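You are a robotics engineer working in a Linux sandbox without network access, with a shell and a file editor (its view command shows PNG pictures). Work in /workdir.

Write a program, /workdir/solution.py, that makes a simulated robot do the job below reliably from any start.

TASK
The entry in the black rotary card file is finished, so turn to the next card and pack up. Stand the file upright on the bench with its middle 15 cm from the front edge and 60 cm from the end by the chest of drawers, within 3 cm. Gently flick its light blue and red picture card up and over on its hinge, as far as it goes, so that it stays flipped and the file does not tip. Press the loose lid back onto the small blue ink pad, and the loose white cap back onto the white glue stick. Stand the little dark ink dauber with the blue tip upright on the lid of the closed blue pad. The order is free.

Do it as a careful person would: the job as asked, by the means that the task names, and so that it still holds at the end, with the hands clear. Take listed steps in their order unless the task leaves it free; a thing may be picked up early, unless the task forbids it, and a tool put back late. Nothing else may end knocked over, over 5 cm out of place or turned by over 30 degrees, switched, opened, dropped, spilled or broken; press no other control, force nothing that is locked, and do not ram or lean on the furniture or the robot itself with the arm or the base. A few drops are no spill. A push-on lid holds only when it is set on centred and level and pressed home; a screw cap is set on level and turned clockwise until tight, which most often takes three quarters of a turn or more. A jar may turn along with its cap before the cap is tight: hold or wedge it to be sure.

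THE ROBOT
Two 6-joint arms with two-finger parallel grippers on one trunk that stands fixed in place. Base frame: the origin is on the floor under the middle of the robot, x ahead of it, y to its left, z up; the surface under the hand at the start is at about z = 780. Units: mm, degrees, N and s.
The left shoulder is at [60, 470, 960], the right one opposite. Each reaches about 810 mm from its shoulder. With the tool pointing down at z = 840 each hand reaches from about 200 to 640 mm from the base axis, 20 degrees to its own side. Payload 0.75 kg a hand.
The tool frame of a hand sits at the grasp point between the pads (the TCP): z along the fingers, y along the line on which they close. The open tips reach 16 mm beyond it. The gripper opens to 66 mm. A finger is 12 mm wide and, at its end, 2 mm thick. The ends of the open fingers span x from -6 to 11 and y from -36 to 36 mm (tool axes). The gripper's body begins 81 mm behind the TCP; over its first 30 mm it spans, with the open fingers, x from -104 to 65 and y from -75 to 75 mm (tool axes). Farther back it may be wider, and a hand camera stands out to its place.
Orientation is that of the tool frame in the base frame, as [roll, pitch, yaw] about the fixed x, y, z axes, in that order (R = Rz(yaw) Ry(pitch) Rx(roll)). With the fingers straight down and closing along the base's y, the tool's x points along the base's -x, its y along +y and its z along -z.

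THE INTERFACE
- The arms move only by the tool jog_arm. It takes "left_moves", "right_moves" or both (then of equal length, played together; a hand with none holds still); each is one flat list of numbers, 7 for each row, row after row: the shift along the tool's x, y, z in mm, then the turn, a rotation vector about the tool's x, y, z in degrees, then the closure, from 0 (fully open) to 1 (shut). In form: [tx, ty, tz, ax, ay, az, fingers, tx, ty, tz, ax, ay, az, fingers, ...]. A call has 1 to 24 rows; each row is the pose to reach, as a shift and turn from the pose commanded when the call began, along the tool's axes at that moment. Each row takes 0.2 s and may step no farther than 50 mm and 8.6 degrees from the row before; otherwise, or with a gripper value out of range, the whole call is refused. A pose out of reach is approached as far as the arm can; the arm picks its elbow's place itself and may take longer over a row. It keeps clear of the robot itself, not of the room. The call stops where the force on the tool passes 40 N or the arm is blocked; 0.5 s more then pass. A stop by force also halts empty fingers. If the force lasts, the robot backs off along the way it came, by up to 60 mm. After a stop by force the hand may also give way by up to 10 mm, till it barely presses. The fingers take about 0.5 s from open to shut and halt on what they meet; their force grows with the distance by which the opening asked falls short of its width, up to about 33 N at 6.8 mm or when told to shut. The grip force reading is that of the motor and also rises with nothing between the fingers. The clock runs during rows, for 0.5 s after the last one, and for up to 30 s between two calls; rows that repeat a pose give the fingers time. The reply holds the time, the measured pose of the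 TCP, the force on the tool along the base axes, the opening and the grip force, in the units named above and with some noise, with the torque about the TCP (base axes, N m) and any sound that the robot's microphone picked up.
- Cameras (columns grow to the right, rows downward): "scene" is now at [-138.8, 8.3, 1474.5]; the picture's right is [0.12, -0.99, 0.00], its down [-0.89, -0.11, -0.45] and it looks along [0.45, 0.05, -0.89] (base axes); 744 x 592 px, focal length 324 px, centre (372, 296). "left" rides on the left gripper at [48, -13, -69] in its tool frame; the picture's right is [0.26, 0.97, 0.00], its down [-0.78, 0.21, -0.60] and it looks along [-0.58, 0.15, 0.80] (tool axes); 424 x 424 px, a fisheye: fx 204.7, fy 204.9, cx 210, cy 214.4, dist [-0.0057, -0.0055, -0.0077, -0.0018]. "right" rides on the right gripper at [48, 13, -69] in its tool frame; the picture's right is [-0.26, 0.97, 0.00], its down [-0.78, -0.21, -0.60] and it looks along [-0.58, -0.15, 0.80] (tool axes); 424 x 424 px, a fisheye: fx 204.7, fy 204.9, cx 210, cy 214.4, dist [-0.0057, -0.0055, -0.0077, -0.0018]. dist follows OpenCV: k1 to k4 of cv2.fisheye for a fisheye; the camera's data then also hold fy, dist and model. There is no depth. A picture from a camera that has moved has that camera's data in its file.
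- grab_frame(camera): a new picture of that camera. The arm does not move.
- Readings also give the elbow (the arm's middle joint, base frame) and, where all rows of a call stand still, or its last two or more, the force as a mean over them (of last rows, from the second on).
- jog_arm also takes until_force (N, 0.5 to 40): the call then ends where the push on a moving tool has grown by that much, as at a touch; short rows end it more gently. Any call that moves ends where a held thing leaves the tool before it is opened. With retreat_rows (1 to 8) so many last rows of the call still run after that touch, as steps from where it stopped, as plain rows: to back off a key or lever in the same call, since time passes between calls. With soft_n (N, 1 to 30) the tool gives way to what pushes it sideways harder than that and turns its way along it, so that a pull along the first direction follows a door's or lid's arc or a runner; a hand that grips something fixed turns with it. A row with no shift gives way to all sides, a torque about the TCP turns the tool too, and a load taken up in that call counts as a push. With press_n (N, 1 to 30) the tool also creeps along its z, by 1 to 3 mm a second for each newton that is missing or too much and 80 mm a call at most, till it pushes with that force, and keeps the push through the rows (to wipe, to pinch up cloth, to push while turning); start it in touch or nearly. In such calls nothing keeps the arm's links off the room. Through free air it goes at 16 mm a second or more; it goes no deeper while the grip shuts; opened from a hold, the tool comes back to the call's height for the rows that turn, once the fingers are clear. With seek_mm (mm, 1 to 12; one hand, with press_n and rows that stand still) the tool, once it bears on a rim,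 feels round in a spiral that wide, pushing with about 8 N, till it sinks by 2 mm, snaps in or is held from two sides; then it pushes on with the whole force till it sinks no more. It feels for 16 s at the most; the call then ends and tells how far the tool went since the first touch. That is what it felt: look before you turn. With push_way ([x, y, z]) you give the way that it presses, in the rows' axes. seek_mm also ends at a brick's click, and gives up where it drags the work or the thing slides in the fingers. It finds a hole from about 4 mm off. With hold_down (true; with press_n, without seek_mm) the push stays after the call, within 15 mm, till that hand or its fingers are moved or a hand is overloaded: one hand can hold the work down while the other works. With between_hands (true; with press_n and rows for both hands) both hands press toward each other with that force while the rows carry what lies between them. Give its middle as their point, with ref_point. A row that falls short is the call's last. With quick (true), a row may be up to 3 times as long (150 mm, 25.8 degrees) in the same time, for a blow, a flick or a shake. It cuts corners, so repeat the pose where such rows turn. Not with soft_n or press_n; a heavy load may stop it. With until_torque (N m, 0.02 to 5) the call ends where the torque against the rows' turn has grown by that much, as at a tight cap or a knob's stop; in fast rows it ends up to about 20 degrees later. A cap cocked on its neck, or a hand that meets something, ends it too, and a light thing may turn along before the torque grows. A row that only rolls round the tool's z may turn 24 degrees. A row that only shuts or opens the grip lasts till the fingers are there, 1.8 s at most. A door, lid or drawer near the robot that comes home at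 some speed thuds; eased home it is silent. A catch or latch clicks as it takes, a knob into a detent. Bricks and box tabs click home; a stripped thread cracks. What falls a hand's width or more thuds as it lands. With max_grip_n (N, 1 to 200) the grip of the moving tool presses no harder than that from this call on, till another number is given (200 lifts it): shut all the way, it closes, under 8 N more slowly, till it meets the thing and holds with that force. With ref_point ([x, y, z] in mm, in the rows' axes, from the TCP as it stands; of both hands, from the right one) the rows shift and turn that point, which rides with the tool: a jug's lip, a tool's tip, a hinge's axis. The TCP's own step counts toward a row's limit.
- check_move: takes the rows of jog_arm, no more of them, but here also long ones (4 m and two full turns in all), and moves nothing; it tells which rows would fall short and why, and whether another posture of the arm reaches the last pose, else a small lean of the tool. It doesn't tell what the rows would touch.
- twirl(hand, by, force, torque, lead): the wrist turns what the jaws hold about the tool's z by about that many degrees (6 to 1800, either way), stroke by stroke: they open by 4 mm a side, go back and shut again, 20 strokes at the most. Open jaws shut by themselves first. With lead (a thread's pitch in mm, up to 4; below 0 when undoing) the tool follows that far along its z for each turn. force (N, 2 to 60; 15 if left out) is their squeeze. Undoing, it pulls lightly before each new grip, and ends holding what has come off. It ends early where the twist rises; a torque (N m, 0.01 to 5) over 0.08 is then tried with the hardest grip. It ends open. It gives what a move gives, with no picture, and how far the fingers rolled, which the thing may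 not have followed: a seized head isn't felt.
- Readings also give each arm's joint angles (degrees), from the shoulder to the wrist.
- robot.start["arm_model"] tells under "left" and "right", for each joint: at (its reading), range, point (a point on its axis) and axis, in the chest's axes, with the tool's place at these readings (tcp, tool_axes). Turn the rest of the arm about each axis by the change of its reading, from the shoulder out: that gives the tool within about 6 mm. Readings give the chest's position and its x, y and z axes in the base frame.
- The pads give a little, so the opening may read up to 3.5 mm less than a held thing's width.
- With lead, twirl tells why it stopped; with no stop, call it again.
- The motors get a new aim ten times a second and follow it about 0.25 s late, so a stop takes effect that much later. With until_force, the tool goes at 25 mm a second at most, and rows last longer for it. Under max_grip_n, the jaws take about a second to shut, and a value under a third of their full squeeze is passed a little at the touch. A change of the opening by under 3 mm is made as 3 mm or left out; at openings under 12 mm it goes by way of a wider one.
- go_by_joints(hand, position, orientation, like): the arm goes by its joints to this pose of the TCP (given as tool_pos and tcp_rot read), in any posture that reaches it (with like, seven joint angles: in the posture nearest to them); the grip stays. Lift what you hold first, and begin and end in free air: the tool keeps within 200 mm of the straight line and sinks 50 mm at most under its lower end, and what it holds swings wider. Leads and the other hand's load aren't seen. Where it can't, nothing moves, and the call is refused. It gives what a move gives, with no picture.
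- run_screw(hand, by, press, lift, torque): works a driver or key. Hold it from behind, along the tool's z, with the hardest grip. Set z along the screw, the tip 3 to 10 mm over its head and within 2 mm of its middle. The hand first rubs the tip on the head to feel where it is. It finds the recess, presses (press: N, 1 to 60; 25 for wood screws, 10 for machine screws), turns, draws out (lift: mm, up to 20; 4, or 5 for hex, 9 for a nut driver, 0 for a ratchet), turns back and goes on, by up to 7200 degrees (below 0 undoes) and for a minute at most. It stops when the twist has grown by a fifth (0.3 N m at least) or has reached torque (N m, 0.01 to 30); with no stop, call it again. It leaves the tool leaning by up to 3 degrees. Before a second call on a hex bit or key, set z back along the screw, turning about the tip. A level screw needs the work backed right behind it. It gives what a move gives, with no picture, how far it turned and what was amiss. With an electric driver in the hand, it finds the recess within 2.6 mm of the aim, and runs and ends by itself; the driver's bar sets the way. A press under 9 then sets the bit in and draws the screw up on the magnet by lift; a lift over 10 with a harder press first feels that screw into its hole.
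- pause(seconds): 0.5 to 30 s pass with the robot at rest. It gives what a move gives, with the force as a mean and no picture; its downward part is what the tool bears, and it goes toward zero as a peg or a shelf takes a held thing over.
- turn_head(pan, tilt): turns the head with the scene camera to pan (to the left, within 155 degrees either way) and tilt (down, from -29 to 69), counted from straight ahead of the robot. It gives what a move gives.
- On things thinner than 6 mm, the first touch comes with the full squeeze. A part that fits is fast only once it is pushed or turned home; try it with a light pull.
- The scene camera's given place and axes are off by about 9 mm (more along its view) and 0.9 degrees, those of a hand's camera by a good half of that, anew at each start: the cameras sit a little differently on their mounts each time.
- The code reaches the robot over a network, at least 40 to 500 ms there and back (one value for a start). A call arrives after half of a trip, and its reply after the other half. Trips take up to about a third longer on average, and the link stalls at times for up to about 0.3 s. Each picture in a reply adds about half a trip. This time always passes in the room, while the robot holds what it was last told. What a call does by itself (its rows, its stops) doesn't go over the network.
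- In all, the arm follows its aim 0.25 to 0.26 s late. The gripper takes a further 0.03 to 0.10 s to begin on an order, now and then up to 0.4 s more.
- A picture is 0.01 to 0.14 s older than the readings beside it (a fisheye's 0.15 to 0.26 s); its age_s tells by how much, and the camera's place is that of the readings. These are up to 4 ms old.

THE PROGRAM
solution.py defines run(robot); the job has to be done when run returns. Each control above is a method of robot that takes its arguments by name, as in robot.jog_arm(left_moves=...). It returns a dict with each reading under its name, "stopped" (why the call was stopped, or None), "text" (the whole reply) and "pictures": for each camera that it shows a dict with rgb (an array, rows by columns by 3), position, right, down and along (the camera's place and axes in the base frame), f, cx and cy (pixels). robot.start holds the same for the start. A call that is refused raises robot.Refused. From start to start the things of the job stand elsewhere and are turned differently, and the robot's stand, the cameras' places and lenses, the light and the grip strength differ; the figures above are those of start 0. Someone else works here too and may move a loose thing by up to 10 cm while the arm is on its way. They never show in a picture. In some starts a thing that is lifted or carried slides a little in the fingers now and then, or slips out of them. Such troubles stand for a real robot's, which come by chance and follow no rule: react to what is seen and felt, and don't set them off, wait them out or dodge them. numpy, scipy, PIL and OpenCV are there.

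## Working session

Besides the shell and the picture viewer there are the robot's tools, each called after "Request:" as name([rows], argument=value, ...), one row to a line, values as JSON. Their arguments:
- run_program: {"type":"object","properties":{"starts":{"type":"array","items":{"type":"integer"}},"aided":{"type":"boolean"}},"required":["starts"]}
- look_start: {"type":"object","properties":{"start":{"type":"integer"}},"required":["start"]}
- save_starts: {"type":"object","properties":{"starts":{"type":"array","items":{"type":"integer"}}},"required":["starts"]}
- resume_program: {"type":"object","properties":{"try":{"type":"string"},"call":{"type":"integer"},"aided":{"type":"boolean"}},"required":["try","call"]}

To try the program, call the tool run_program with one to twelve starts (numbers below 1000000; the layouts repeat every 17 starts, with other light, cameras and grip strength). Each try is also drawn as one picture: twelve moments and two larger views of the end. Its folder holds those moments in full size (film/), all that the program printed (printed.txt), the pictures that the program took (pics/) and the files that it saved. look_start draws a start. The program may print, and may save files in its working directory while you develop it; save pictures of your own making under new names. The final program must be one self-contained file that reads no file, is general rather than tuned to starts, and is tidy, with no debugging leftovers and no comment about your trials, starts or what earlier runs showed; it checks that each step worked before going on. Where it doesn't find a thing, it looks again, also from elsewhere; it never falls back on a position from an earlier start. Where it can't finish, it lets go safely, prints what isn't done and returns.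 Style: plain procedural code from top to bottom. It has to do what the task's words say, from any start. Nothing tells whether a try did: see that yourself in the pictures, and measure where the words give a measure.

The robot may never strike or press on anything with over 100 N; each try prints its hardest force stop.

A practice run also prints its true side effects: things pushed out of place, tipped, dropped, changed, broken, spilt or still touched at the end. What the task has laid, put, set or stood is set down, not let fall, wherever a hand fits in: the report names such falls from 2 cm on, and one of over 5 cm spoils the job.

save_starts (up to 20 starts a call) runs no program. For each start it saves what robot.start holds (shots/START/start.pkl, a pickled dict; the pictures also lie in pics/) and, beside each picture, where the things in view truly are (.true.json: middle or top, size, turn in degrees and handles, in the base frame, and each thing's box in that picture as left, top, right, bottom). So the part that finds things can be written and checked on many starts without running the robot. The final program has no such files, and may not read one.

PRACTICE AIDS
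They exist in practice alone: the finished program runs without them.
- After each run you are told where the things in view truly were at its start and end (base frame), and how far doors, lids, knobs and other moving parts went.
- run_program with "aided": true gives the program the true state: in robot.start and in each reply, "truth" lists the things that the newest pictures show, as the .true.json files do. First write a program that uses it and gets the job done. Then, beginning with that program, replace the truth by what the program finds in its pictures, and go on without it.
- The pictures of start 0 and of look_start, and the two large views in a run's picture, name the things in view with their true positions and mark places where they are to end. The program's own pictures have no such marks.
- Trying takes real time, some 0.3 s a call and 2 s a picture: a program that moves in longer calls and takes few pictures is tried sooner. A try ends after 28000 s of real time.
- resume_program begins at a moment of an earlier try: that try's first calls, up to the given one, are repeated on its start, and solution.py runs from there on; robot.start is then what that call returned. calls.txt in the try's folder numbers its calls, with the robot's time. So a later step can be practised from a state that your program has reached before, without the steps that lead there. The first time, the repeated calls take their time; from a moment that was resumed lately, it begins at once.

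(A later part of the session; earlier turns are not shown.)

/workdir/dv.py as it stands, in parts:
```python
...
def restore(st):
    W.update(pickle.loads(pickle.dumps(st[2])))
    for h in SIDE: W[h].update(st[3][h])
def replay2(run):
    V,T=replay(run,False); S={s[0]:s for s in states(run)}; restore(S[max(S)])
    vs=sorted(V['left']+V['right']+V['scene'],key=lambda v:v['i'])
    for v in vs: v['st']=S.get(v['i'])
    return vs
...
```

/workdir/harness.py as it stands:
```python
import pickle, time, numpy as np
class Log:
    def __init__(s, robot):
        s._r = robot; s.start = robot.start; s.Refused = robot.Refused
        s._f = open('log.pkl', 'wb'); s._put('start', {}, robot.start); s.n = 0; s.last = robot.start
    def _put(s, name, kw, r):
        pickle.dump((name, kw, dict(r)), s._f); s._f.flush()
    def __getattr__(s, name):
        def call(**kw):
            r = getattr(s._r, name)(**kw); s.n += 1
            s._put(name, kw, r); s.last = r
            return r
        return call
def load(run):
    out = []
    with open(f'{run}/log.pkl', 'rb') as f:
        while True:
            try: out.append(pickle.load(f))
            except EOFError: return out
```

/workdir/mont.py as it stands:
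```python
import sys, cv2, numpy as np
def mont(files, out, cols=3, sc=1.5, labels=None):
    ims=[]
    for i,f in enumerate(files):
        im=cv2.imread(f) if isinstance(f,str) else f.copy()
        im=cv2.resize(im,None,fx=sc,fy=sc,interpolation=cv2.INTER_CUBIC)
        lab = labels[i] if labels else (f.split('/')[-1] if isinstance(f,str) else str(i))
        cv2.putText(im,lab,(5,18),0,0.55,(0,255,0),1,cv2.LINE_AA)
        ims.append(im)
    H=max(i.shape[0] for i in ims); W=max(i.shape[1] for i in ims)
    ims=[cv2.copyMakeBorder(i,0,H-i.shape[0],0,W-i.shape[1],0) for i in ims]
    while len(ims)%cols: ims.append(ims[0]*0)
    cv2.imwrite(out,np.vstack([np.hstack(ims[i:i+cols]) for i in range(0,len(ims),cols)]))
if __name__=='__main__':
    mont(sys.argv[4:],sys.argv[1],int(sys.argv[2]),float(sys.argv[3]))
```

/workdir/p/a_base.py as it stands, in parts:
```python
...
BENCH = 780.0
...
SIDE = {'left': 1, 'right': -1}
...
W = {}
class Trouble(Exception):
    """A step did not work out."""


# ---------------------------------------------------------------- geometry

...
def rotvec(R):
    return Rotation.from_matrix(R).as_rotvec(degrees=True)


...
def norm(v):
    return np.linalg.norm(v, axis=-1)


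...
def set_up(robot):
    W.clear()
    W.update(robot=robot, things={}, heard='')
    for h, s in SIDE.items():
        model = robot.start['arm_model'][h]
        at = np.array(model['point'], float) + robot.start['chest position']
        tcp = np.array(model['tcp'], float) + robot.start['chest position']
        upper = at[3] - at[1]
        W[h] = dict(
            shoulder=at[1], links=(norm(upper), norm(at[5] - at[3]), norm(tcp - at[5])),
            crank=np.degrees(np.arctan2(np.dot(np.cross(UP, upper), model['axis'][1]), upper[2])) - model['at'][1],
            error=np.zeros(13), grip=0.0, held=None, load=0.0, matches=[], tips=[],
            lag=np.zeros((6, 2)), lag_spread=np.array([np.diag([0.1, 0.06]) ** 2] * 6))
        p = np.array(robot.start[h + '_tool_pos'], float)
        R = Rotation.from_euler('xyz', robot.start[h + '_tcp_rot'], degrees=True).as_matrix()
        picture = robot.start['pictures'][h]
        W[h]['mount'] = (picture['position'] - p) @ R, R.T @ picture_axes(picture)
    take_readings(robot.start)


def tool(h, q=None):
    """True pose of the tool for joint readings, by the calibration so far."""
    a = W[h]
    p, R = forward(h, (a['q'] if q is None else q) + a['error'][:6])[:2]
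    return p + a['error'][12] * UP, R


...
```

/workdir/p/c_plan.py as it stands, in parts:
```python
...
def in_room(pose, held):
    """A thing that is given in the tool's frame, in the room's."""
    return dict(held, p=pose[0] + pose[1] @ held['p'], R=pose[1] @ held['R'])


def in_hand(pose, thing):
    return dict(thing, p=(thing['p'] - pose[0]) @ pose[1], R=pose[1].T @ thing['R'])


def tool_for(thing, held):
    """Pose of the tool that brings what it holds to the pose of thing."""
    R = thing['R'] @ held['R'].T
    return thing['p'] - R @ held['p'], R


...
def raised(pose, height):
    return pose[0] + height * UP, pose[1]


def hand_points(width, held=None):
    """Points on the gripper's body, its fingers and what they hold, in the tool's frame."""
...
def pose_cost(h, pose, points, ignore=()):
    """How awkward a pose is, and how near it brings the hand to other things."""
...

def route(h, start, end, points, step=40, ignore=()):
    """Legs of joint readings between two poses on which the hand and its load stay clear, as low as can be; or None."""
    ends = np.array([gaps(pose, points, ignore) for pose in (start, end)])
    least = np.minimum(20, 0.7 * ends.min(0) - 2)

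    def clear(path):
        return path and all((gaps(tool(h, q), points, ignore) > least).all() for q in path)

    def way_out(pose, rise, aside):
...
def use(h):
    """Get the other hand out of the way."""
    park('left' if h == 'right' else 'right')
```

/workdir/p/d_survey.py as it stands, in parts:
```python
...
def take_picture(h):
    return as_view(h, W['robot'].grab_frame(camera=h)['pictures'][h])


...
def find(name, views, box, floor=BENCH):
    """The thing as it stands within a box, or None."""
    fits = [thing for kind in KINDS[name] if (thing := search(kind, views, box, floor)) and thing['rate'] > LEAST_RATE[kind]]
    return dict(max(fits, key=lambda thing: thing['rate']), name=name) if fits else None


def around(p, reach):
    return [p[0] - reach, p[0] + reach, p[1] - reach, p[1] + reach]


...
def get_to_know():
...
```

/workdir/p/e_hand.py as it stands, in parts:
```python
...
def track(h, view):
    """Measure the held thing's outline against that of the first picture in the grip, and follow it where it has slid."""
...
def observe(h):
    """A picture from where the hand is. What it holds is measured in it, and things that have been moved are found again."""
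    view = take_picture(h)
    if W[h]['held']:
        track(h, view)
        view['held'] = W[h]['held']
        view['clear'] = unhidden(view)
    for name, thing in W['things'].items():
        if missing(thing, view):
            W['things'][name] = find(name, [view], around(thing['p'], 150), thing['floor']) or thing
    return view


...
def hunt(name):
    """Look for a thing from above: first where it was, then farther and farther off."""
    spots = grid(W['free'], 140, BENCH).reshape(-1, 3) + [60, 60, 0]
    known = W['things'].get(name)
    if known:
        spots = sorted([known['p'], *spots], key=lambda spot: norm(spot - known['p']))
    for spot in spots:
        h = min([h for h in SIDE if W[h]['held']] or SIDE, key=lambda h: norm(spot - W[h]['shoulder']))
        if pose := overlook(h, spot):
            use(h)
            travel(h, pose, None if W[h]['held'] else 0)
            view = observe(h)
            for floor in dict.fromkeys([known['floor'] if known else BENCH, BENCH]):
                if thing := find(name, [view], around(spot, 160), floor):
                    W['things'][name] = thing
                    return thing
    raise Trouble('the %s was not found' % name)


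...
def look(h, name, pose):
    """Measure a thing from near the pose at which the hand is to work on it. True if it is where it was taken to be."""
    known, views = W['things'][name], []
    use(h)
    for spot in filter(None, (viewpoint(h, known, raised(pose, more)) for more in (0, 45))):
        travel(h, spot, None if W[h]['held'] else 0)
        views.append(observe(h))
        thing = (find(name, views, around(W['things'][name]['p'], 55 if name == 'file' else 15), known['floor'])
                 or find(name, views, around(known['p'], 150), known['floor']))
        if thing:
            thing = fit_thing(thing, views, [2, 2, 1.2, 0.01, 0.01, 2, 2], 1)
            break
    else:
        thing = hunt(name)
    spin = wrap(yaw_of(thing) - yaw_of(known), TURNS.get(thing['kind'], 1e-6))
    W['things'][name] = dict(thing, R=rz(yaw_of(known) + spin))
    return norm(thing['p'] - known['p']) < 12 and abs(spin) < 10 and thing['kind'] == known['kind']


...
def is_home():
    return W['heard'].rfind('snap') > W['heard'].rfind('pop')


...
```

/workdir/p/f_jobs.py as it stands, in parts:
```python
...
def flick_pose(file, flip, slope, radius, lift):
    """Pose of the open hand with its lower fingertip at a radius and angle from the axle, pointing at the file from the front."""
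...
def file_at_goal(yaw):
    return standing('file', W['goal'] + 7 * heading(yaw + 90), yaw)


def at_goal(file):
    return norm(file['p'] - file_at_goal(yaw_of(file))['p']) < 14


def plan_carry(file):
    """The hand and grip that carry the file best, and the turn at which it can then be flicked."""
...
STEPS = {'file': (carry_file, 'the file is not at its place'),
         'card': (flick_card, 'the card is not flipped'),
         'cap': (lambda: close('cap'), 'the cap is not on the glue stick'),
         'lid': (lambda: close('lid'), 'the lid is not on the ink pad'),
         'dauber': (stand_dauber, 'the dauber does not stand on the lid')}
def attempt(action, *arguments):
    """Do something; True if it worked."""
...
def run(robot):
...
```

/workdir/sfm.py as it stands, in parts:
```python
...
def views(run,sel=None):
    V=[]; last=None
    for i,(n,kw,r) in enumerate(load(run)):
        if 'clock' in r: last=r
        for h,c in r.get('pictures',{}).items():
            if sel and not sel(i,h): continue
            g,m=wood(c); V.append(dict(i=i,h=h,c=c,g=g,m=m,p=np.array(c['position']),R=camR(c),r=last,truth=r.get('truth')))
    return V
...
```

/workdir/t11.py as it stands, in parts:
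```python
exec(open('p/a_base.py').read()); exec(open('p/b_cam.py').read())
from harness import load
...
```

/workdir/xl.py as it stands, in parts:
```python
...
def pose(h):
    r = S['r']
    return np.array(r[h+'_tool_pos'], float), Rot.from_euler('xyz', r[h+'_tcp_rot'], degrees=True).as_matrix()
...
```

```bash
cd /workdir; cat p/f_jobs.py; cat devrun.py; cat dv.py; ls; ls runs
```

```text
# ---------------------------------------------------------------- the card file

def knob_grip(file, side, flip, tilt):
    """Pose of the tool with one finger outside a knob and one inside the hub next to it."""
    R = pointing(yaw_of(file) + 90 + 180 * flip, tilt)
    return with_tips(placed(file, AXLE + [side * 46, 0, 0]) - 8.5 * R[:, 2], R)


def flick_pose(file, flip, slope, radius, lift):
    """Pose of the open hand with its lower fingertip at a radius and angle from the axle, pointing at the file from the front."""
    along, back = file['R'][:, 0] * (-1) ** flip, file['R'][:, 1]
    z = np.cos(np.radians(slope)) * back - np.sin(np.radians(slope)) * UP
    R = np.column_stack([along, np.cross(z, along), z])
    tip = TIP + [0, -34 * np.sign(R[2, 1]), 0]
    return placed(dict(file, lift=lift), np.array([0, -radius, 0.0]), 1) - R @ tip, R


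def plan_flick(file):
    points = hand_points(66)
    return min((sum(pose_cost(h, flick_pose(file, flip, slope, radius, lift), points, ['file'])
                    for radius, lift in ((70, 10), (45, 80), (45, 140))) / 2 + ((slope - 36) / 8) ** 2, h, flip, slope)
               for h in SIDE for flip in (0, 1) for slope in (28, 36, 44))


def file_at_goal(yaw):
    return standing('file', W['goal'] + 7 * heading(yaw + 90), yaw)


def at_goal(file):
    return norm(file['p'] - file_at_goal(yaw_of(file))['p']) < 14


def plan_carry(file):
    """The hand and grip that carry the file best, and the turn at which it can then be flicked."""
    points, plans = hand_points(36), []
    ends = [(plan_flick(file_at_goal(yaw))[0], yaw) for yaw in range(0, 360, 15)]
    for h in SIDE:
        for grip in ((side, flip, tilt) for side in (-1, 1) for flip in (0, 1) for tilt in (0, -15, 15, -30, 30)):
            start = knob_grip(file, *grip)
            taking, loaded = pose_cost(h, start, points, ['file']) + (grip[2] / 25) ** 2, hand_points(36, in_hand(start, file))
            for flicking, yaw in ends:
                if np.isfinite(cost := taking + flicking + (wrap(yaw - yaw_of(file)) / 150) ** 2):
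                    plans.append((cost + pose_cost(h, knob_grip(file_at_goal(yaw), *grip), loaded, ['file']), h, grip, yaw))
    for cost, h, grip, yaw in sorted(plans)[:40]:
        start, end = knob_grip(file, *grip), knob_grip(file_at_goal(yaw), *grip)
        if np.isfinite(cost) and route(h, raised(start, 14), raised(end, 14), hand_points(20, in_hand(start, file)), ignore=['file']):
            return cost, h, grip, yaw
    raise Trouble('no way to carry the file')


def carry_file():
    for _ in range(3):
        _, h, grip, yaw = plan_carry(whereabouts('file'))
        if look(h, 'file', knob_grip(W['things']['file'], *grip)):
            break
    else:
        raise Trouble('the file does not stay in one place')
    if not at_goal(W['things']['file']):
        take(h, 'file', knob_grip(W['things']['file'], *grip), 21, 200, 7)
        W[h]['load'] = FILE_WEIGHT
        move(h, *raised(tool(h), 14), step=8, within=4)
        observe(h)
        travel(h, raised(tool_for(file_at_goal(yaw), W[h]['held']), 14), step=20)
        observe(h)
        set_down(h, tool_for(file_at_goal(yaw), W[h]['held']))
        look(h, 'file', knob_grip(W['things']['file'], *grip))
    if not at_goal(W['things']['file']):
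        raise Trouble('the file is not at its place')


def flick_card():
    for _ in range(3):
        cost, h, flip, slope = plan_flick(whereabouts('file'))
        if not np.isfinite(cost):
            raise Trouble('no way to reach the card')
        if look(h, 'file', flick_pose(W['things']['file'], flip, slope, 60, 30)):
            break
    else:
        raise Trouble('the file does not stay in one place')
    file = W['things']['file']
    if file['kind'] == 'file':
        travel(h, flick_pose(file, flip, slope, 70, 10), 0)
        move(h, *flick_pose(file, flip, slope, 58, 8), step=8, within=1)
        file = fit_thing(file, [observe(h)], [1, 1, 1, 0.01, 0.01, 1, 1.5], 3)
        if file['share'] < 0.25:
            raise Trouble('the file has been moved')
        under = min(file['lift'], 11) - 3.5
        for radius in (54, 45):
            move(h, *flick_pose(file, flip, slope, radius, under), step=4, within=0.8)
        arc = np.linspace(under, 140, 34)[1:]
        follow(h, [joints_for(h, *flick_pose(file, flip, slope, np.interp(lift, [25, 90], [44, 38]), lift)) for lift in arc])
        move(h, *flick_pose(file, flip, slope, 36, 157), step=4, learn=False)
        move(h, *raised(tool(h), 45))
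        W['things']['file'] = dict(file, kind='flipped', lift=LIFTS['flipped'])
        look(h, 'file', flick_pose(file, flip, slope, 60, 100))
    if W['things']['file']['kind'] != 'flipped':
        raise Trouble('the card did not stay flipped')


# ---------------------------------------------------------------- lid, cap and dauber

# what it goes on, the height of its foot on that, how far it is lowered over that, and the height of the fingertips on it
STACKS = {'lid': ('pad', 8, 5, 2.5), 'cap': ('stick', 88.5, 17.5, 18), 'dauber': ('lid', 10.5, 0, 7)}


def side_grip(thing, yaw, tilt):
    """Pose of the tool with the fingers on both sides of a small thing, and its width between them."""
    height = STACKS[thing['name']][3] + 5 * abs(np.sin(np.radians(tilt)))
    width = {'lid': 46.4 if yaw % 180 else 33.3, 'cap': 31.4, 'dauber': 17}[thing['name']]
    return with_tips(thing['p'] + height * UP, pointing(yaw_of(thing) + yaw, tilt)), width


def seated(name, yaw):
    base, height = W['things'][STACKS[name][0]], STACKS[name][1]
    return standing(name, base['p'], yaw_of(base) + yaw, base['p'][2] + height)


def plan_seat(h, held, width, roll=None):
    """The cost of the best way to turn the held thing on its base, and that turn."""
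    name, points, plans = held['name'], hand_points(width + 14), [(np.inf, 0)]
    for yaw in range(0, 360, 180 if name == 'lid' else 15):
        pose = tool_for(seated(name, yaw), held)
        if np.isfinite(cost := pose_cost(h, pose, points, [name, STACKS[name][0]]) + strain(h, raised(pose, 25))):
            plans.append((cost + (0 if roll is None else (joints_for(h, *pose)[5] - roll) / 120) ** 2, yaw))
    return min(plans)


def plan_stack(thing):
    """The hand and grip that bring a thing best from where it stands onto its base."""
    name, plans = thing['name'], [(np.inf, 'left', 0, 0)]
    for h in SIDE:
        for tilt in (0, 12, -12, 24, -24, 34, -34, 42):
            ends = {}
            for yaw in range(0, 360, 90 if name == 'lid' else 15):
                pose, width = side_grip(thing, yaw, tilt)
                cost = pose_cost(h, pose, hand_points(width + 18), [name]) + (tilt / 20) ** 2 + 0.5 * (width > 40)
                if np.isfinite(cost):
                    key = yaw if name == 'lid' else 0
                    if key not in ends:
                        ends[key] = plan_seat(h, in_hand(pose, thing), width)[0]
                    plans.append((cost + ends[key] + (joints_for(h, *pose)[5] / 200) ** 2, h, yaw, tilt))
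    return min(plans)


def pick_up(name):
    for _ in range(3):
        whereabouts(STACKS[name][0])
        cost, h, yaw, tilt = plan_stack(whereabouts(name))
        if not np.isfinite(cost):
            raise Trouble('no way to bring the %s to the %s' % (name, STACKS[name][0]))
        if look(h, name, side_grip(W['things'][name], yaw, tilt)[0]):
            take(h, name, *side_grip(W['things'][name], yaw, tilt), 15 if name == 'dauber' else 200)
            move(h, *raised(tool(h), 15), step=12)
            observe(h)
            return h
    raise Trouble('the %s does not stay in one place' % name)


def bring_over(h, name):
    """Carry the held thing to just above its base; gives the tool's pose that seats it."""
    a, (base, _, depth, _) = W[h], STACKS[name]
    for _ in range(4):
        cost, yaw = plan_seat(h, a['held'], a['width'], a['q'][5])
        if not np.isfinite(cost):
            raise Trouble("the %s is out of this hand's reach" % base)
        if look(h, base, raised(tool_for(seated(name, yaw), a['held']), depth)):
            known = W['things'][base]
            travel(h, raised(tool_for(seated(name, yaw), a['held']), depth + 14), step=20)
            if not missing(known, observe(h)):
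                return tool_for(seated(name, yaw), a['held'])
    raise Trouble('the %s does not stay in one place' % base)


def close(name):
    """Press the lid or the cap home."""
    base, height, depth, _ = STACKS[name]
    h = pick_up(name)
    for _ in range(3):
        end = bring_over(h, name)
        W['heard'] = ''
        move(h, *raised(end, depth + 4), step=8, within=0.8)
        take_picture(h)
        for left in np.linspace(depth, 0, 3 if depth < 10 else 4)[1:]:
            move(h, *raised(end, left), step=4, learn=False)
            if is_home() or tool(h)[0][2] > end[0][2] + left + 5:
                break
        else:
            press(h, end)
        if is_home():
            break
        move(h, *raised(end, depth + 14), step=8)
    else:
        raise Trouble('the %s does not snap on' % name)
    known = W['things'].pop(base)
    let_go(h, BENCH + height)
    if not (look(h, name, end) and is_home()):
        W['things'][base] = known
        raise Trouble('the %s did not stay on' % name)


def stand_dauber():
    h = pick_up('dauber')
    end = bring_over(h, 'dauber')
    lid = W['things']['lid']
    set_down(h, end, lid['floor'] + STACKS['dauber'][1])
    if not look(h, 'dauber', end) or norm((W['things']['dauber']['p'] - lid['p'])[:2]) > 8:
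        raise Trouble('the dauber does not stand on the lid')


# ---------------------------------------------------------------- the job

STEPS = {'file': (carry_file, 'the file is not at its place'),
         'card': (flick_card, 'the card is not flipped'),
         'cap': (lambda: close('cap'), 'the cap is not on the glue stick'),
         'lid': (lambda: close('lid'), 'the lid is not on the ink pad'),
         'dauber': (stand_dauber, 'the dauber does not stand on the lid')}


def attempt(action, *arguments):
    """Do something; True if it worked."""
    try:
        action(*arguments)
    except (Trouble, W['robot'].Refused) as trouble:
        print('Setback:', trouble)
        return False
    return True


def run(robot):
    set_up(robot)
    failures = dict.fromkeys(STEPS, 0)
    get_to_know()
    while ready := [step for step, count in failures.items() if count < 4 and not (step == 'dauber' and 'lid' in failures)]:
        step = min(ready, key=lambda step: failures[step] // 2)
        if attempt(STEPS[step][0]):
            del failures[step]
        else:
            failures[step] += 1
            for h in SIDE:
                attempt(recover, h)
    for h in SIDE:
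        attempt(park, h)
    print('Not done: ' + '; '.join(STEPS[step][1] for step in failures) if failures else 'All done.')
import glob, os, pickle, sys, time, traceback
sys.path.insert(0,'/workdir')
for f in sorted(glob.glob('/workdir/p/*.py')): exec(compile(open(f).read(),f,'exec'))
from harness import Log
np.set_printoptions(precision=1, suppress=True, linewidth=200)
START=int(os.getcwd().split('start')[-1].split('_')[0]) if 'start' in os.getcwd() else 0
_dbg=None
def note(*a):
    global _dbg
    if _dbg is None: _dbg=open('dbg.txt','w')
    print('%3d %5.1f'%(W['robot'].n,W['reply']['clock']),*a,file=_dbg,flush=True)
def short(x):
    if isinstance(x,dict) and 'p' in x: return f"<{x['kind']} {x['p']} r{rotvec(x['R'])} L{x['lift']:.1f} s{x.get('share',0):.2f}>"
    if isinstance(x,dict): return '{..}'
    if isinstance(x,(tuple,list)): return '('+' '.join(short(y) for y in x)+')'
    if isinstance(x,np.ndarray) and x.shape==(3,3): return 'R'
    if isinstance(x,float): return '%.2f'%x
    return str(x)
def trace(name,after=None):
    f=globals()[name]
    def g(*a,**k):
        r=f(*a,**k); note(name,short(a),'->',short(r),after(*a) if after else ''); return r
    globals()[name]=g
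def snap(tag=''):
    with open('state.pkl','ab') as f:
        pickle.dump((W['robot'].n,tag,{k:W[k] for k in ('things','free','goal') if k in W},{h:{k:v for k,v in W[h].items() if k not in('views','matches','view')} for h in SIDE}),f)
def truth(name):
    for t in W['robot'].last.get('truth',[]):
        if t['name']==name: return t
_tp=take_picture
def take_picture(h):
    v=_tp(h); snap(h); return v
trace('plan_carry'); trace('plan_stack'); trace('look',lambda h,n,p:short(W['things'].get(n))); trace('take',lambda h,*a:W[h]['width']); trace('let_go'); trace('hunt'); trace('recover')
_send=send
def send(h,c,g,**k):
    try: _send(h,c,g,**k)
    finally:
        r=W['reply']
        if r.get('heard') or r['stopped'] or sys._getframe(1).f_code.co_name=='press': note('  ',sys._getframe(1).f_code.co_name,tool(h)[0],np.array(r[h+'_force']),r[h+'_width'],r.get('heard'),r['stopped'])
_att=attempt
def attempt(action,*a):
    def act(*a):
        try: action(*a)
        except Trouble as t: note('TROUBLE',t); raise
        except Exception: note(traceback.format_exc()[-900:]); raise Trouble('BUG')
    return _att(act,*a)
_su=set_up
def set_up(robot): _su(Log(robot))
import glob,pickle,time,sys
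for f in sorted(glob.glob('/workdir/p/*.py')): exec(open(f).read())
from harness import load
from mont import mont
np.set_printoptions(precision=2, suppress=True, linewidth=200,floatmode='fixed',sign=' ')
class Rb: pass
NAMES={'file':'rotary card file','pad':'blue ink pad','lid':'blue ink pad lid','dauber':'blue ink dauber','stick':'glue stick','cap':'glue stick cap'}
def replay(run,cal=True):
    L=load(run); r=Rb(); r.start=L[0][2]; set_up(r); V={'left':[],'right':[],'scene':[]}; T={}
    for i,(n,k,x) in enumerate(L):
        if 'clock' in x: take_readings(x)
        for t in x.get('truth',[]): T[t['name']]=t
        if i:
          for h,c in x.get('pictures',{}).items(): v=as_view(h,c); v['i']=i; v['T']=dict(T); V[h].append(v)
    if 'bench front strip' in T:
        ox,oy=np.array(T['bench front strip']['top'][:2])-[360,280]; W['free']=[250+ox,630+ox,-530+oy,560+oy]; W['o']=ox,oy
    if cal:
        C=pickle.load(open(run+'/cal.pkl','rb'))
        for h in SIDE:
            W[h]['error']=C[h][1]; W[h]['tips']=C[h][2]
            for v,s in zip(V[h],C[h][3]): v['slip']=s
    return V,T
def ortho(v,c,z,half,step=0.5,yaw=0,img=None):
    g=grid([-half,half,-half,half],step,0)@rz(yaw).T+np.r_[c[:2],z]
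    return sample(v['rgb'] if img is None else img,project(v,g))[::-1,::-1]
def crop(v,c,half,n=300):
    p,R=camera(v); d=(c-p)/norm(c-p); r=np.cross(d,UP); r/=norm(r); u=np.cross(r,d)
    a=np.linspace(-half,half,n); g=c+a[None,:,None]*r-a[:,None,None]*u
    U=project(v,g).astype(np.float32); return cv2.remap(v['rgb'],U,None,cv2.INTER_CUBIC)[...,::-1]
def overlay(v,th,half=35,n=300,zc=0):
    c=th['p']+UP*zc; im=np.ascontiguousarray(crop(v,c,half,n)); p,R=camera(v); d=(c-p)/norm(c-p); r=np.cross(d,UP); r/=norm(r); u=np.cross(r,d)
    for k,(f,corners,hg) in enumerate(SHAPES[th['kind']]):
        P=placed(th,contour(corners,project(v,placed(th,corners,hg)))[0],hg); P=p+(P-p)*(norm(c-p)/((P-p)@d))[:,None]-c
        for a,b in zip((P@r/half+1)*(n-1)/2,(1-P@u/half)*(n-1)/2): cv2.circle(im,(int(round(a)),int(round(b))),1,((0,255,0),(0,0,255),(0,255,255),(255,0,255))[k%4],-1)
    return im
def truth_thing(n,v,h):
    t=v['T'][NAMES[n]]; c=np.array(t['centre'],float)
    if n=='file': c+=10.5*heading(t['yaw']+90)
    return standing(n,c,t['yaw'])
def good_views(th,vs,maxd=230):
    out=[]
    for v in vs:
        read_colours(v); P=np.vstack([placed(th,c,hg) for _,c,hg in SHAPES[th['kind']]])
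        if sample(v['clear'],project(v,P)).mean()>0.8 and norm(camera(v)[0]-P.mean(0))<maxd: out.append(v)
    return out
def start_fit(n,V,h):
    vs=V[h]; th=truth_thing(n,vs[-1],h); c=th['p']
    if n=='dauber': vs=[v for v in vs if norm(truth_thing(n,v,h)['p']-c)<3]
    if n=='file':
        S,P=pattern_map(n,vs[:7],[c[0]-70,c[0]+70,c[1]-70,c[1]+70]); m=(S>S.max()*0.97); at=P[m].mean(0)-th['R']@[16,-38,0]
    else:
        S,P=pattern_map(n,good_views(th,vs,400),[c[0]-30,c[0]+30,c[1]-30,c[1]+30]); m=(S>S.max()*0.97); at=P[m].mean(0)
    th['p'][:2]=at[:2]; gv=good_views(th,vs)
    return (fit_thing(th,gv,[10,10,0.7,0.01,0.01,5,4],(14,8,4,2)) if gv else None),gv
def states(run):
    out=[]
    with open(run+'/state.pkl','rb') as f:
        while True:
            try: out.append(pickle.load(f))
            except EOFError: return out
def restore(st):
    W.update(pickle.loads(pickle.dumps(st[2])))
    for h in SIDE: W[h].update(st[3][h])
def replay2(run):
    V,T=replay(run,False); S={s[0]:s for s in states(run)}; restore(S[max(S)])
    vs=sorted(V['left']+V['right']+V['scene'],key=lambda v:v['i'])
    for v in vs: v['st']=S.get(v['i'])
    return vs
def feats(v):
    read_colours(v); sh=v['shares']; pal=np.array([[60,130,190],[255,255,255],[255,100,0],[0,0,255],[0,0,0],[0,0,0],[160,0,120]],float)
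    return np.clip(sh@pal,0,255).astype(np.uint8)//(1+(v['clear']<0.5))[...,None].astype(np.uint8)
__pycache__
a.txt
b.txt
dev.py
devrun.py
dv.py
fitk.py
harness.py
kin.py
mont.py
old
p
pics
runs
sfm.py
shots
solution.py
start0
t1.py
t10.py
t11.py
t12.py
t13.py
t14.py
t15.py
t16.py
t17.py
t18.py
t19.py
t2.py
t20.py
t21.py
t22.py
t23.py
t24.py
t25.py
t26.py
t27.py
t28.py
t29.py
t3.py
t30.py
t31.py
t32.py
t33.py
t34.py
t35.py
t36.py
t37.py
t38.py
t39.py
t4.py
t40.py
t41.py
t42.py
t43.py
t44.py
t5.py
t6.py
t7.py
t8.py
t9.py
v
xl.py
zoom.py
002_start0
003_start10
004_start20
004_start23
004_start25
004_start32
005_start20
005_start23
005_start25
006_start20
006_start23
007_start17
007_start18
007_start19
007_start20
007_start21
007_start22
007_start23
007_start24
007_start25
007_start26
007_start27
007_start28
008_start17
008_start24
008_start26
008_start27
009_start17
009_start23
009_start24
009_start27
010_start29
010_start30
010_start31
010_start33
010_start34
010_start35
010_start36
010_start37
010_start38
010_start39
010_start40
010_start49
```

View /workdir/start0/pics/000_scene.png

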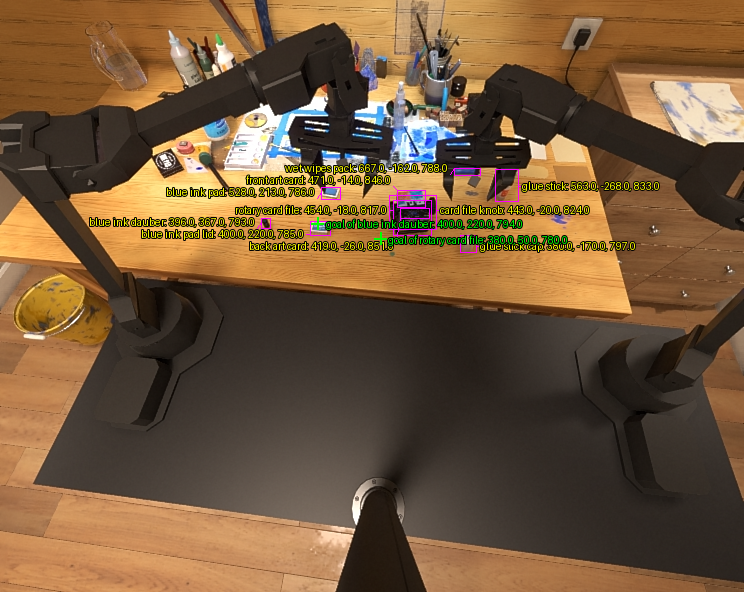

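```bash
cd /workdir; cat harness.py mont.py; ls runs/010_start33 runs/010_start33/film | head -40; cat runs/010_start33/dbg.txt | cut -c1-220; du -sh runs; df -h . | tail -1
```

```text
import pickle, time, numpy as np
class Log:
    def __init__(s, robot):
        s._r = robot; s.start = robot.start; s.Refused = robot.Refused
        s._f = open('log.pkl', 'wb'); s._put('start', {}, robot.start); s.n = 0; s.last = robot.start
    def _put(s, name, kw, r):
        pickle.dump((name, kw, dict(r)), s._f); s._f.flush()
    def __getattr__(s, name):
        def call(**kw):
            r = getattr(s._r, name)(**kw); s.n += 1
            s._put(name, kw, r); s.last = r
            return r
        return call
def load(run):
    out = []
    with open(f'{run}/log.pkl', 'rb') as f:
        while True:
            try: out.append(pickle.load(f))
            except EOFError: return out
import sys, cv2, numpy as np
def mont(files, out, cols=3, sc=1.5, labels=None):
    ims=[]
    for i,f in enumerate(files):
        im=cv2.imread(f) if isinstance(f,str) else f.copy()
        im=cv2.resize(im,None,fx=sc,fy=sc,interpolation=cv2.INTER_CUBIC)
        lab = labels[i] if labels else (f.split('/')[-1] if isinstance(f,str) else str(i))
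        cv2.putText(im,lab,(5,18),0,0.55,(0,255,0),1,cv2.LINE_AA)
        ims.append(im)
    H=max(i.shape[0] for i in ims); W=max(i.shape[1] for i in ims)
    ims=[cv2.copyMakeBorder(i,0,H-i.shape[0],0,W-i.shape[1],0) for i in ims]
    while len(ims)%cols: ims.append(ims[0]*0)
    cv2.imwrite(out,np.vstack([np.hstack(ims[i:i+cols]) for i in range(0,len(ims),cols)]))
if __name__=='__main__':
    mont(sys.argv[4:],sys.argv[1],int(sys.argv[2]),float(sys.argv[3]))
runs/010_start33:
calls.txt
dbg.txt
film
film.png
log.pkl
pics
printed.txt
solution.py
state.pkl

runs/010_start33/film:
00_0s.png
01_29s.png
02_62s.png
03_112s.png
04_140s.png
05_181s.png
06_214s.png
07_269s.png
08_338s.png
09_425s.png
10_500s.png
11_613s.png
 33  76.2 plan_carry (<file [499.2 -65.3 779.8] r[  0.    0.  170.3] L8.7 s0.57>) -> (2.97 right (1 1 30) 165) 
 37 107.6 look (right file ([452.2 -67.2 862.8] R)) -> True <file [499.4 -64.7 779.9] r[  0.    0.  170.4] L11.3 s0.62>
 45 118.8 take (right file ([452.4 -66.8 862.9] R) 21 200 7) -> None 19.7
 58 142.4 let_go (right 780.00) -> None 
 60 144.1 look (right file ([381.9  46.2 863. ] R)) -> True <file [430.4  43.3 779.9] r[  0.    0.  164.9] L11.5 s0.62>
 64 158.0 look (left file ([445.   86.1 907. ] R)) -> True <file [430.9  44.7 780.6] r[  0.    0.  165.4] L10.0 s0.47>
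 77 185.5 look (left file ([428.8  28.  937.7] R)) -> True <flipped [430.8  44.6 780.1] r[  0.    0.  164.7] L150.3 s0.54>
 77 185.5 plan_stack (<cap [ 431.4 -170.4  780.1] r[-0.   0.   0.5] L0.0 s0.94>) -> (1.74 right 0 24) 
 80 196.7 look (right cap ([ 427.5 -170.4  816.2] R)) -> True <cap [ 432.8 -170.2  778.5] r[0.  0.  0.5] L0.0 s0.94>
 87 205.9 take (right cap ([ 428.9 -170.2  814.6] R) 31.40 200) -> None 30.6
 92 215.0 look (right stick ([ 600.7 -299.8  921.2] R)) -> True <stick [ 604.7 -299.6  779.8] r[ 0.   0.  -0.4] L0.0 s0.83>
103 232.5 look (right stick ([ 600.9 -300.6  921.2] R)) -> True <stick [ 605.6 -299.2  779.5] r[ 0.   0.  -0.4] L0.0 s0.92>
113 248.1    press [ 601.3 -300.9  903.6] [5.6 2.5 9.9] 30.6 None None
114 249.4    press [ 600.7 -300.7  902.4] [-4.9 -0.9  9.4] 30.6 snap None
118 256.4 let_go (right 868.50) -> None 
120 258.1 look (right cap ([ 601.7 -300.3  903.4] R)) -> True <cap [ 604.7 -300.1  866.9] r[ 0.   0.  14.6] L0.0 s0.81>
120 258.1 plan_stack (<lid [451.8 220.3 780.1] r[ 0.   0.  90.1] L0.0 s0.98>) -> (2.11 left 180 24) 
124 271.7 look (left lid ([451.8 224.2 800.7] R)) -> True <lid [451.5 220.2 780.4] r[ 0.   0.  89.9] L0.0 s0.97>
130 279.5 take (left lid ([451.5 224.1 801. ] R) 33.30 200) -> None 32.0
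134 286.0 look (left pad ([575.7 198.7 813.9] R)) -> True <pad [578.4 195.8 780.6] r[  0.    0.  135.6] L0.0 s0.92>
142 297.4    press [575.4 198.9 810.3] [ 1.9 -1.1  6.5] 32.0 None None
143 298.5    press [575.5 199.  809.9] [ 7.1 -2.8 11.9] 32.0 None None
144 299.6    press [574.8 199.2 808.9] [-5.6  1.6 14.3] 32.0 snap None
148 306.4 let_go (left 788.00) -> None 
152 312.9 hunt (lid) -> None 
152 312.9 look (left lid ([575.4 198.8 809.6] R)) -> False <lid [577.2 195.9 788.2] r[ -0.    0.  135.1] L0.0 s0.73>
152 312.9 TROUBLE the lid did not stay on
152 312.9 recover (left) -> None 
152 312.9 recover (right) -> None 
152 312.9 plan_stack (<lid [577.2 195.9 788.2] r[ -0.    0.  135.1] L0.0 s0.73>) -> (5.90 left 180 24) 
154 317.8 look (left lid ([574.4 198.7 808.8] R)) -> True <lid [578.3 196.2 788.5] r[  0.    0.  135.3] L0.0 s0.89>
162 328.9 take (left lid ([575.6 198.9 809.1] R) 33.30 200) -> None 32.0
195 392.2 TROUBLE the pad was not found
207 420.1 let_go (left 780.00) -> None 
207 420.1 recover (left) -> None 
207 420.1 recover (right) -> None 
207 420.1 plan_stack (<lid [613.5 530.1 780. ] r[  0.    0.  179.4] L0.0 s0.89>) -> (1.65 left 180 24) 
257 511.0 TROUBLE the lid was not found
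257 511.0 recover (left) -> None 
257 511.0 recover (right) -> None 
257 511.0 plan_stack (<lid [613.5 530.1 780. ] r[  0.    0.  179.4] L0.0 s0.89>) -> (1.65 left 180 24) 
308 609.3 TROUBLE the lid was not found
308 609.3 recover (left) -> None 
308 609.3 recover (right) -> None 
1.7G	runs
/dev/vda        252G  3.2G   79G   4% /
```

```bash
cd /workdir; cp -r p old/p010b; python - <<'E'
import re
def sub(f,a,b,n=1):
    s=open(f).read(); assert s.count(a)>=1,(f,a); open(f,'w').write(s.replace(a,b) if n==0 else s.replace(a,b,n))
sub('p/a_base.py',"W.update(robot=robot, things={}, heard='')","W.update(robot=robot, things={}, heard='', tried=[], failed=[])")
sub('p/c_plan.py','''def route(h, start''','''def misgiving(h, pose):
    """How much a pose is like those with which a step has failed."""
    return sum(5 * max(0, 1 - norm(rotvec(pose[1] @ R.T)) / 40) for hand, p, R in W['failed'] if hand == h and norm(p - pose[0]) < 40)


def route(h, start''')
sub('p/e_hand.py',"""    if W[h]['held']:
        track(h, view)
        view['held']""","""    if W[h]['held']:
        if W[h]['held']['name'] != 'file':
            track(h, view)
        view['held']""")
sub('p/e_hand.py',"""    known = W['things'].get(name)
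    if known:""","""    known, views = W['things'].get(name), []
    if known:""")
sub('p/e_hand.py',"""            view = observe(h)
            for floor in dict.fromkeys([known['floor'] if known else BENCH, BENCH]):
                if thing := find(name, [view], around(spot, 160), floor):""","""            views.append(observe(h))
            for floor in dict.fromkeys([known['floor'] if known else BENCH, BENCH]):
                if thing := find(name, views[-4:], around(spot, 160), floor):""")
sub('p/e_hand.py',"""    known, views = W['things'][name], []
    use(h)""","""    known, views = W['things'][name], []
    W['tried'].append((h, *pose))
    use(h)""")
sub('p/f_jobs.py',"""            taking, loaded = pose_cost(h, start, points, ['file']) + (grip[2] / 25) ** 2, hand_points(36, in_hand(start, file))
""","""            taking = pose_cost(h, start, points, ['file']) + misgiving(h, start) + (grip[2] / 25) ** 2
            loaded = hand_points(36, in_hand(start, file))
""")
sub('p/f_jobs.py',"""for radius, lift in ((70, 10), (45, 80), (45, 140))) / 2 + ((slope - 36) / 8) ** 2, h, flip, slope)""",
"""for radius, lift in ((70, 10), (45, 80), (45, 140))) / 2
                + misgiving(h, flick_pose(file, flip, slope, 60, 30)) + ((slope - 36) / 8) ** 2, h, flip, slope)""")
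sub('p/f_jobs.py',"plans.append((cost + ends[key] + (joints_for","plans.append((cost + ends[key] + misgiving(h, pose) + (joints_for")
sub('p/f_jobs.py',"        take_picture(h)\n","")
sub('p/f_jobs.py',"""    if not (look(h, name, end) and is_home()):
""","""    attempt(look, h, name, end)
    if not is_home():
""")
sub('p/f_jobs.py',"""    get_to_know()
    while ready := [step for step, count in failures.items() if count < 4 and not (step == 'dauber' and 'lid' in failures)]:
        step = min(ready, key=lambda step: failures[step] // 2)
        if attempt(STEPS[step][0]):
            del failures[step]
        else:
            failures[step] += 1
            for h in SIDE:
                attempt(recover, h)
    for h in SIDE:
        attempt(park, h)
    print('Not done: ' + '; '.join(STEPS[step][1] for step in failures) if failures else 'All done.')""",
"""    undone = set(STEPS)
    known = attempt(get_to_know) or attempt(get_to_know)
    while known and (ready := [step for step in STEPS if step in undone and failures[step] < 4
                               and not (step == 'dauber' and 'lid' in undone)]):
        step = min(ready, key=lambda step: failures[step] // 2)
        W['tried'] = []
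        if attempt(STEPS[step][0]):
            undone.remove(step)
        else:
            failures[step] += 1
            W['failed'] += W['tried']
            for h in SIDE:
                attempt(recover, h)
        if 'file' in W['things'] and not at_goal(W['things']['file']):
            undone.add('file')
    for h in SIDE:
        attempt(park, h)
    print('Not done: ' + '; '.join(STEPS[step][1] for step in STEPS if step in undone) if undone else 'All done.')""")
s=open('p/f_jobs.py').read()
i=s.index('def attempt('); j=s.index('def run(')
att=s[i:j]; open('p/f_jobs.py','w').write(s[:i]+s[j:])
sub('p/a_base.py','''    """A step did not work out."""


''','''    """A step did not work out."""


'''+att)
E
cat runs/010_start36/dbg.txt | cut -c1-200 | head -20; cat t44.py | head -20
```

```text
 33  69.8 plan_carry (<file [ 578.5 -168.8  780.1] r[ -0.   -0.  -86.8] L9.9 s0.60>) -> (3.51 right (1 1 -15) 285) 
 38 106.0 look (right file ([ 571.8 -215.3  863.3] R)) -> True <file [ 580.9 -167.9  780.3] r[  0.    0.  -86.3] L13.0 s0.64>
 47 117.7 take (right file ([ 574.5 -214.4  863.5] R) 21 200 7) -> None 20.0
 49 119.9 TROUBLE no clear way for the right hand to [393.   2. 877.]
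 49 119.9 recover (left) -> None 
 57 132.9 let_go (right 780.00) -> None 
 57 132.9 recover (right) -> None 
 57 132.9 plan_carry (<file [ 581.5 -171.9  780. ] r[  0.    0.  -86.4] L12.3 s0.64>) -> (3.67 right (1 1 -15) 285) 
 59 134.7 look (right file ([ 575.1 -218.4  863.2] R)) -> True <file [ 582.5 -170.3  780.9] r[  0.   0. -86.] L13.1 s0.65>
 71 150.2 take (right file ([ 576.4 -216.9  864.1] R) 21 200 7) -> None 20.0
 73 152.3 TROUBLE no clear way for the right hand to [394.   3. 877.]
 73 152.3 recover (left) -> None 
 82 166.5 let_go (right 780.00) -> None 
 82 166.5 recover (right) -> None 
 85 175.4 look (right file ([ 541.7 -171.2  905.8] R)) -> True <file [ 580.4 -172.5  780.7] r[  0.    0.  -86.8] L12.0 s0.44>
106 212.3 look (right file ([ 602.5 -168.3  935.5] R)) -> True <flipped [ 579.7 -172.1  780.6] r[  0.    0.  -84.9] L150.5 s0.64>
106 212.3 plan_stack (<cap [ 382.9 -171.4  780. ] r[-0.  -0.   0.2] L0.0 s0.98>) -> (0.55 right 45 12) 
109 219.7 look (right cap ([ 382.6 -171.7  815.6] R)) -> True <cap [ 383.8 -171.   778.2] r[0.  0.  0.2] L0.0 s0.99>
121 235.0 take (right cap ([ 383.4 -171.4  813.8] R) 31.40 200) -> None 30.7
125 241.9 look (right stick ([ 481.9 -135.6  920.8] R)) -> True <stick [ 482.5 -135.   779.9] r[ 0.   0.  -1.6] L0.0 s0.95>
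from dv import *
import copy
np.set_printoptions(precision=1)
rng=np.random.default_rng(1)
res={}
for run in sorted(glob.glob('runs/010_*')):
    vs=replay2(run); last=None
    for v in vs:
        if v['hand']=='scene' or not v['st']: continue
        restore(v['st']); h=v['hand']; held=W[h]['held']
        if not held: last=None; continue
        if last!=held['name']:
            track(h,v); ref=copy.deepcopy(W[h]['held']); n=0; last=held['name']; continue
        n+=1
        if n>4: continue
        c=np.array([0,0,{'file':60,'cap':10,'lid':5,'dauber':8}[last]])
        def err(): 
            t=W[h]['held']; return np.r_[ref['R'].T@(placed(t,c)-placed(ref,c)),rotvec(t['R']@ref['R'].T)[1]]
        W[h]['held']=copy.deepcopy(ref); track(h,v)
        if norm(err())>0.01: print('alarm',run[-2:],v['i'],last,err())
```

```bash
cd /workdir; python - <<'E'
def sub(f,a,b,n=1):
    s=open(f).read(); assert s.count(a)>=1,(f,a); open(f,'w').write(s.replace(a,b) if n==0 else s.replace(a,b,n))
sub('p/f_jobs.py',"""        if 'file' in W['things'] and not at_goal(W['things']['file']):
            undone.add('file')
""","""        if file := W['things'].get('file'):
            undone |= {step for step, holds in (('file', at_goal(file)), ('card', file['kind'] == 'flipped')) if not holds}
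""")
E
cat > t45.py <<'E'
from dv import *
np.set_printoptions(precision=0)
run='runs/010_start36'
vs=replay2(run)
for v in vs:
    if v['st'] and v['i'] in (38,49):
        restore(v['st']); h='right'
        t=time.time()
        if v['i']==38:
            print({n:t['p'] for n,t in W['things'].items()})
            print(plan_carry(W['things']['file']), time.time()-t)
        else:
            legs=route(h,tool(h),raised(tool_for(file_at_goal(285),W[h]['held']),14),hand_points(20,W[h]['held']),20)
            print(time.time()-t,[ (len(l),in_room(tool(h,l[-1]),W[h]['held'])['p']) for l in legs])
E
python t45.py
```

```text
{'file': array([ 578., -169.,  780.]), 'stick': array([ 482., -135.,  780.]), 'cap': array([ 383., -171.,  780.]), 'pad': array([ 525.,  232.,  780.]), 'lid': array([ 405.,  219.,  780.]), 'dauber': array([ 330.,  281.,  780.])}
(np.float64(3.5095353766739925), 'right', (1, 1, -15), 285) 0.21591401100158691
0.08850789070129395 [(5, array([ 586., -112.,  794.])), (32, array([ 390.,   50.,  794.]))]
```

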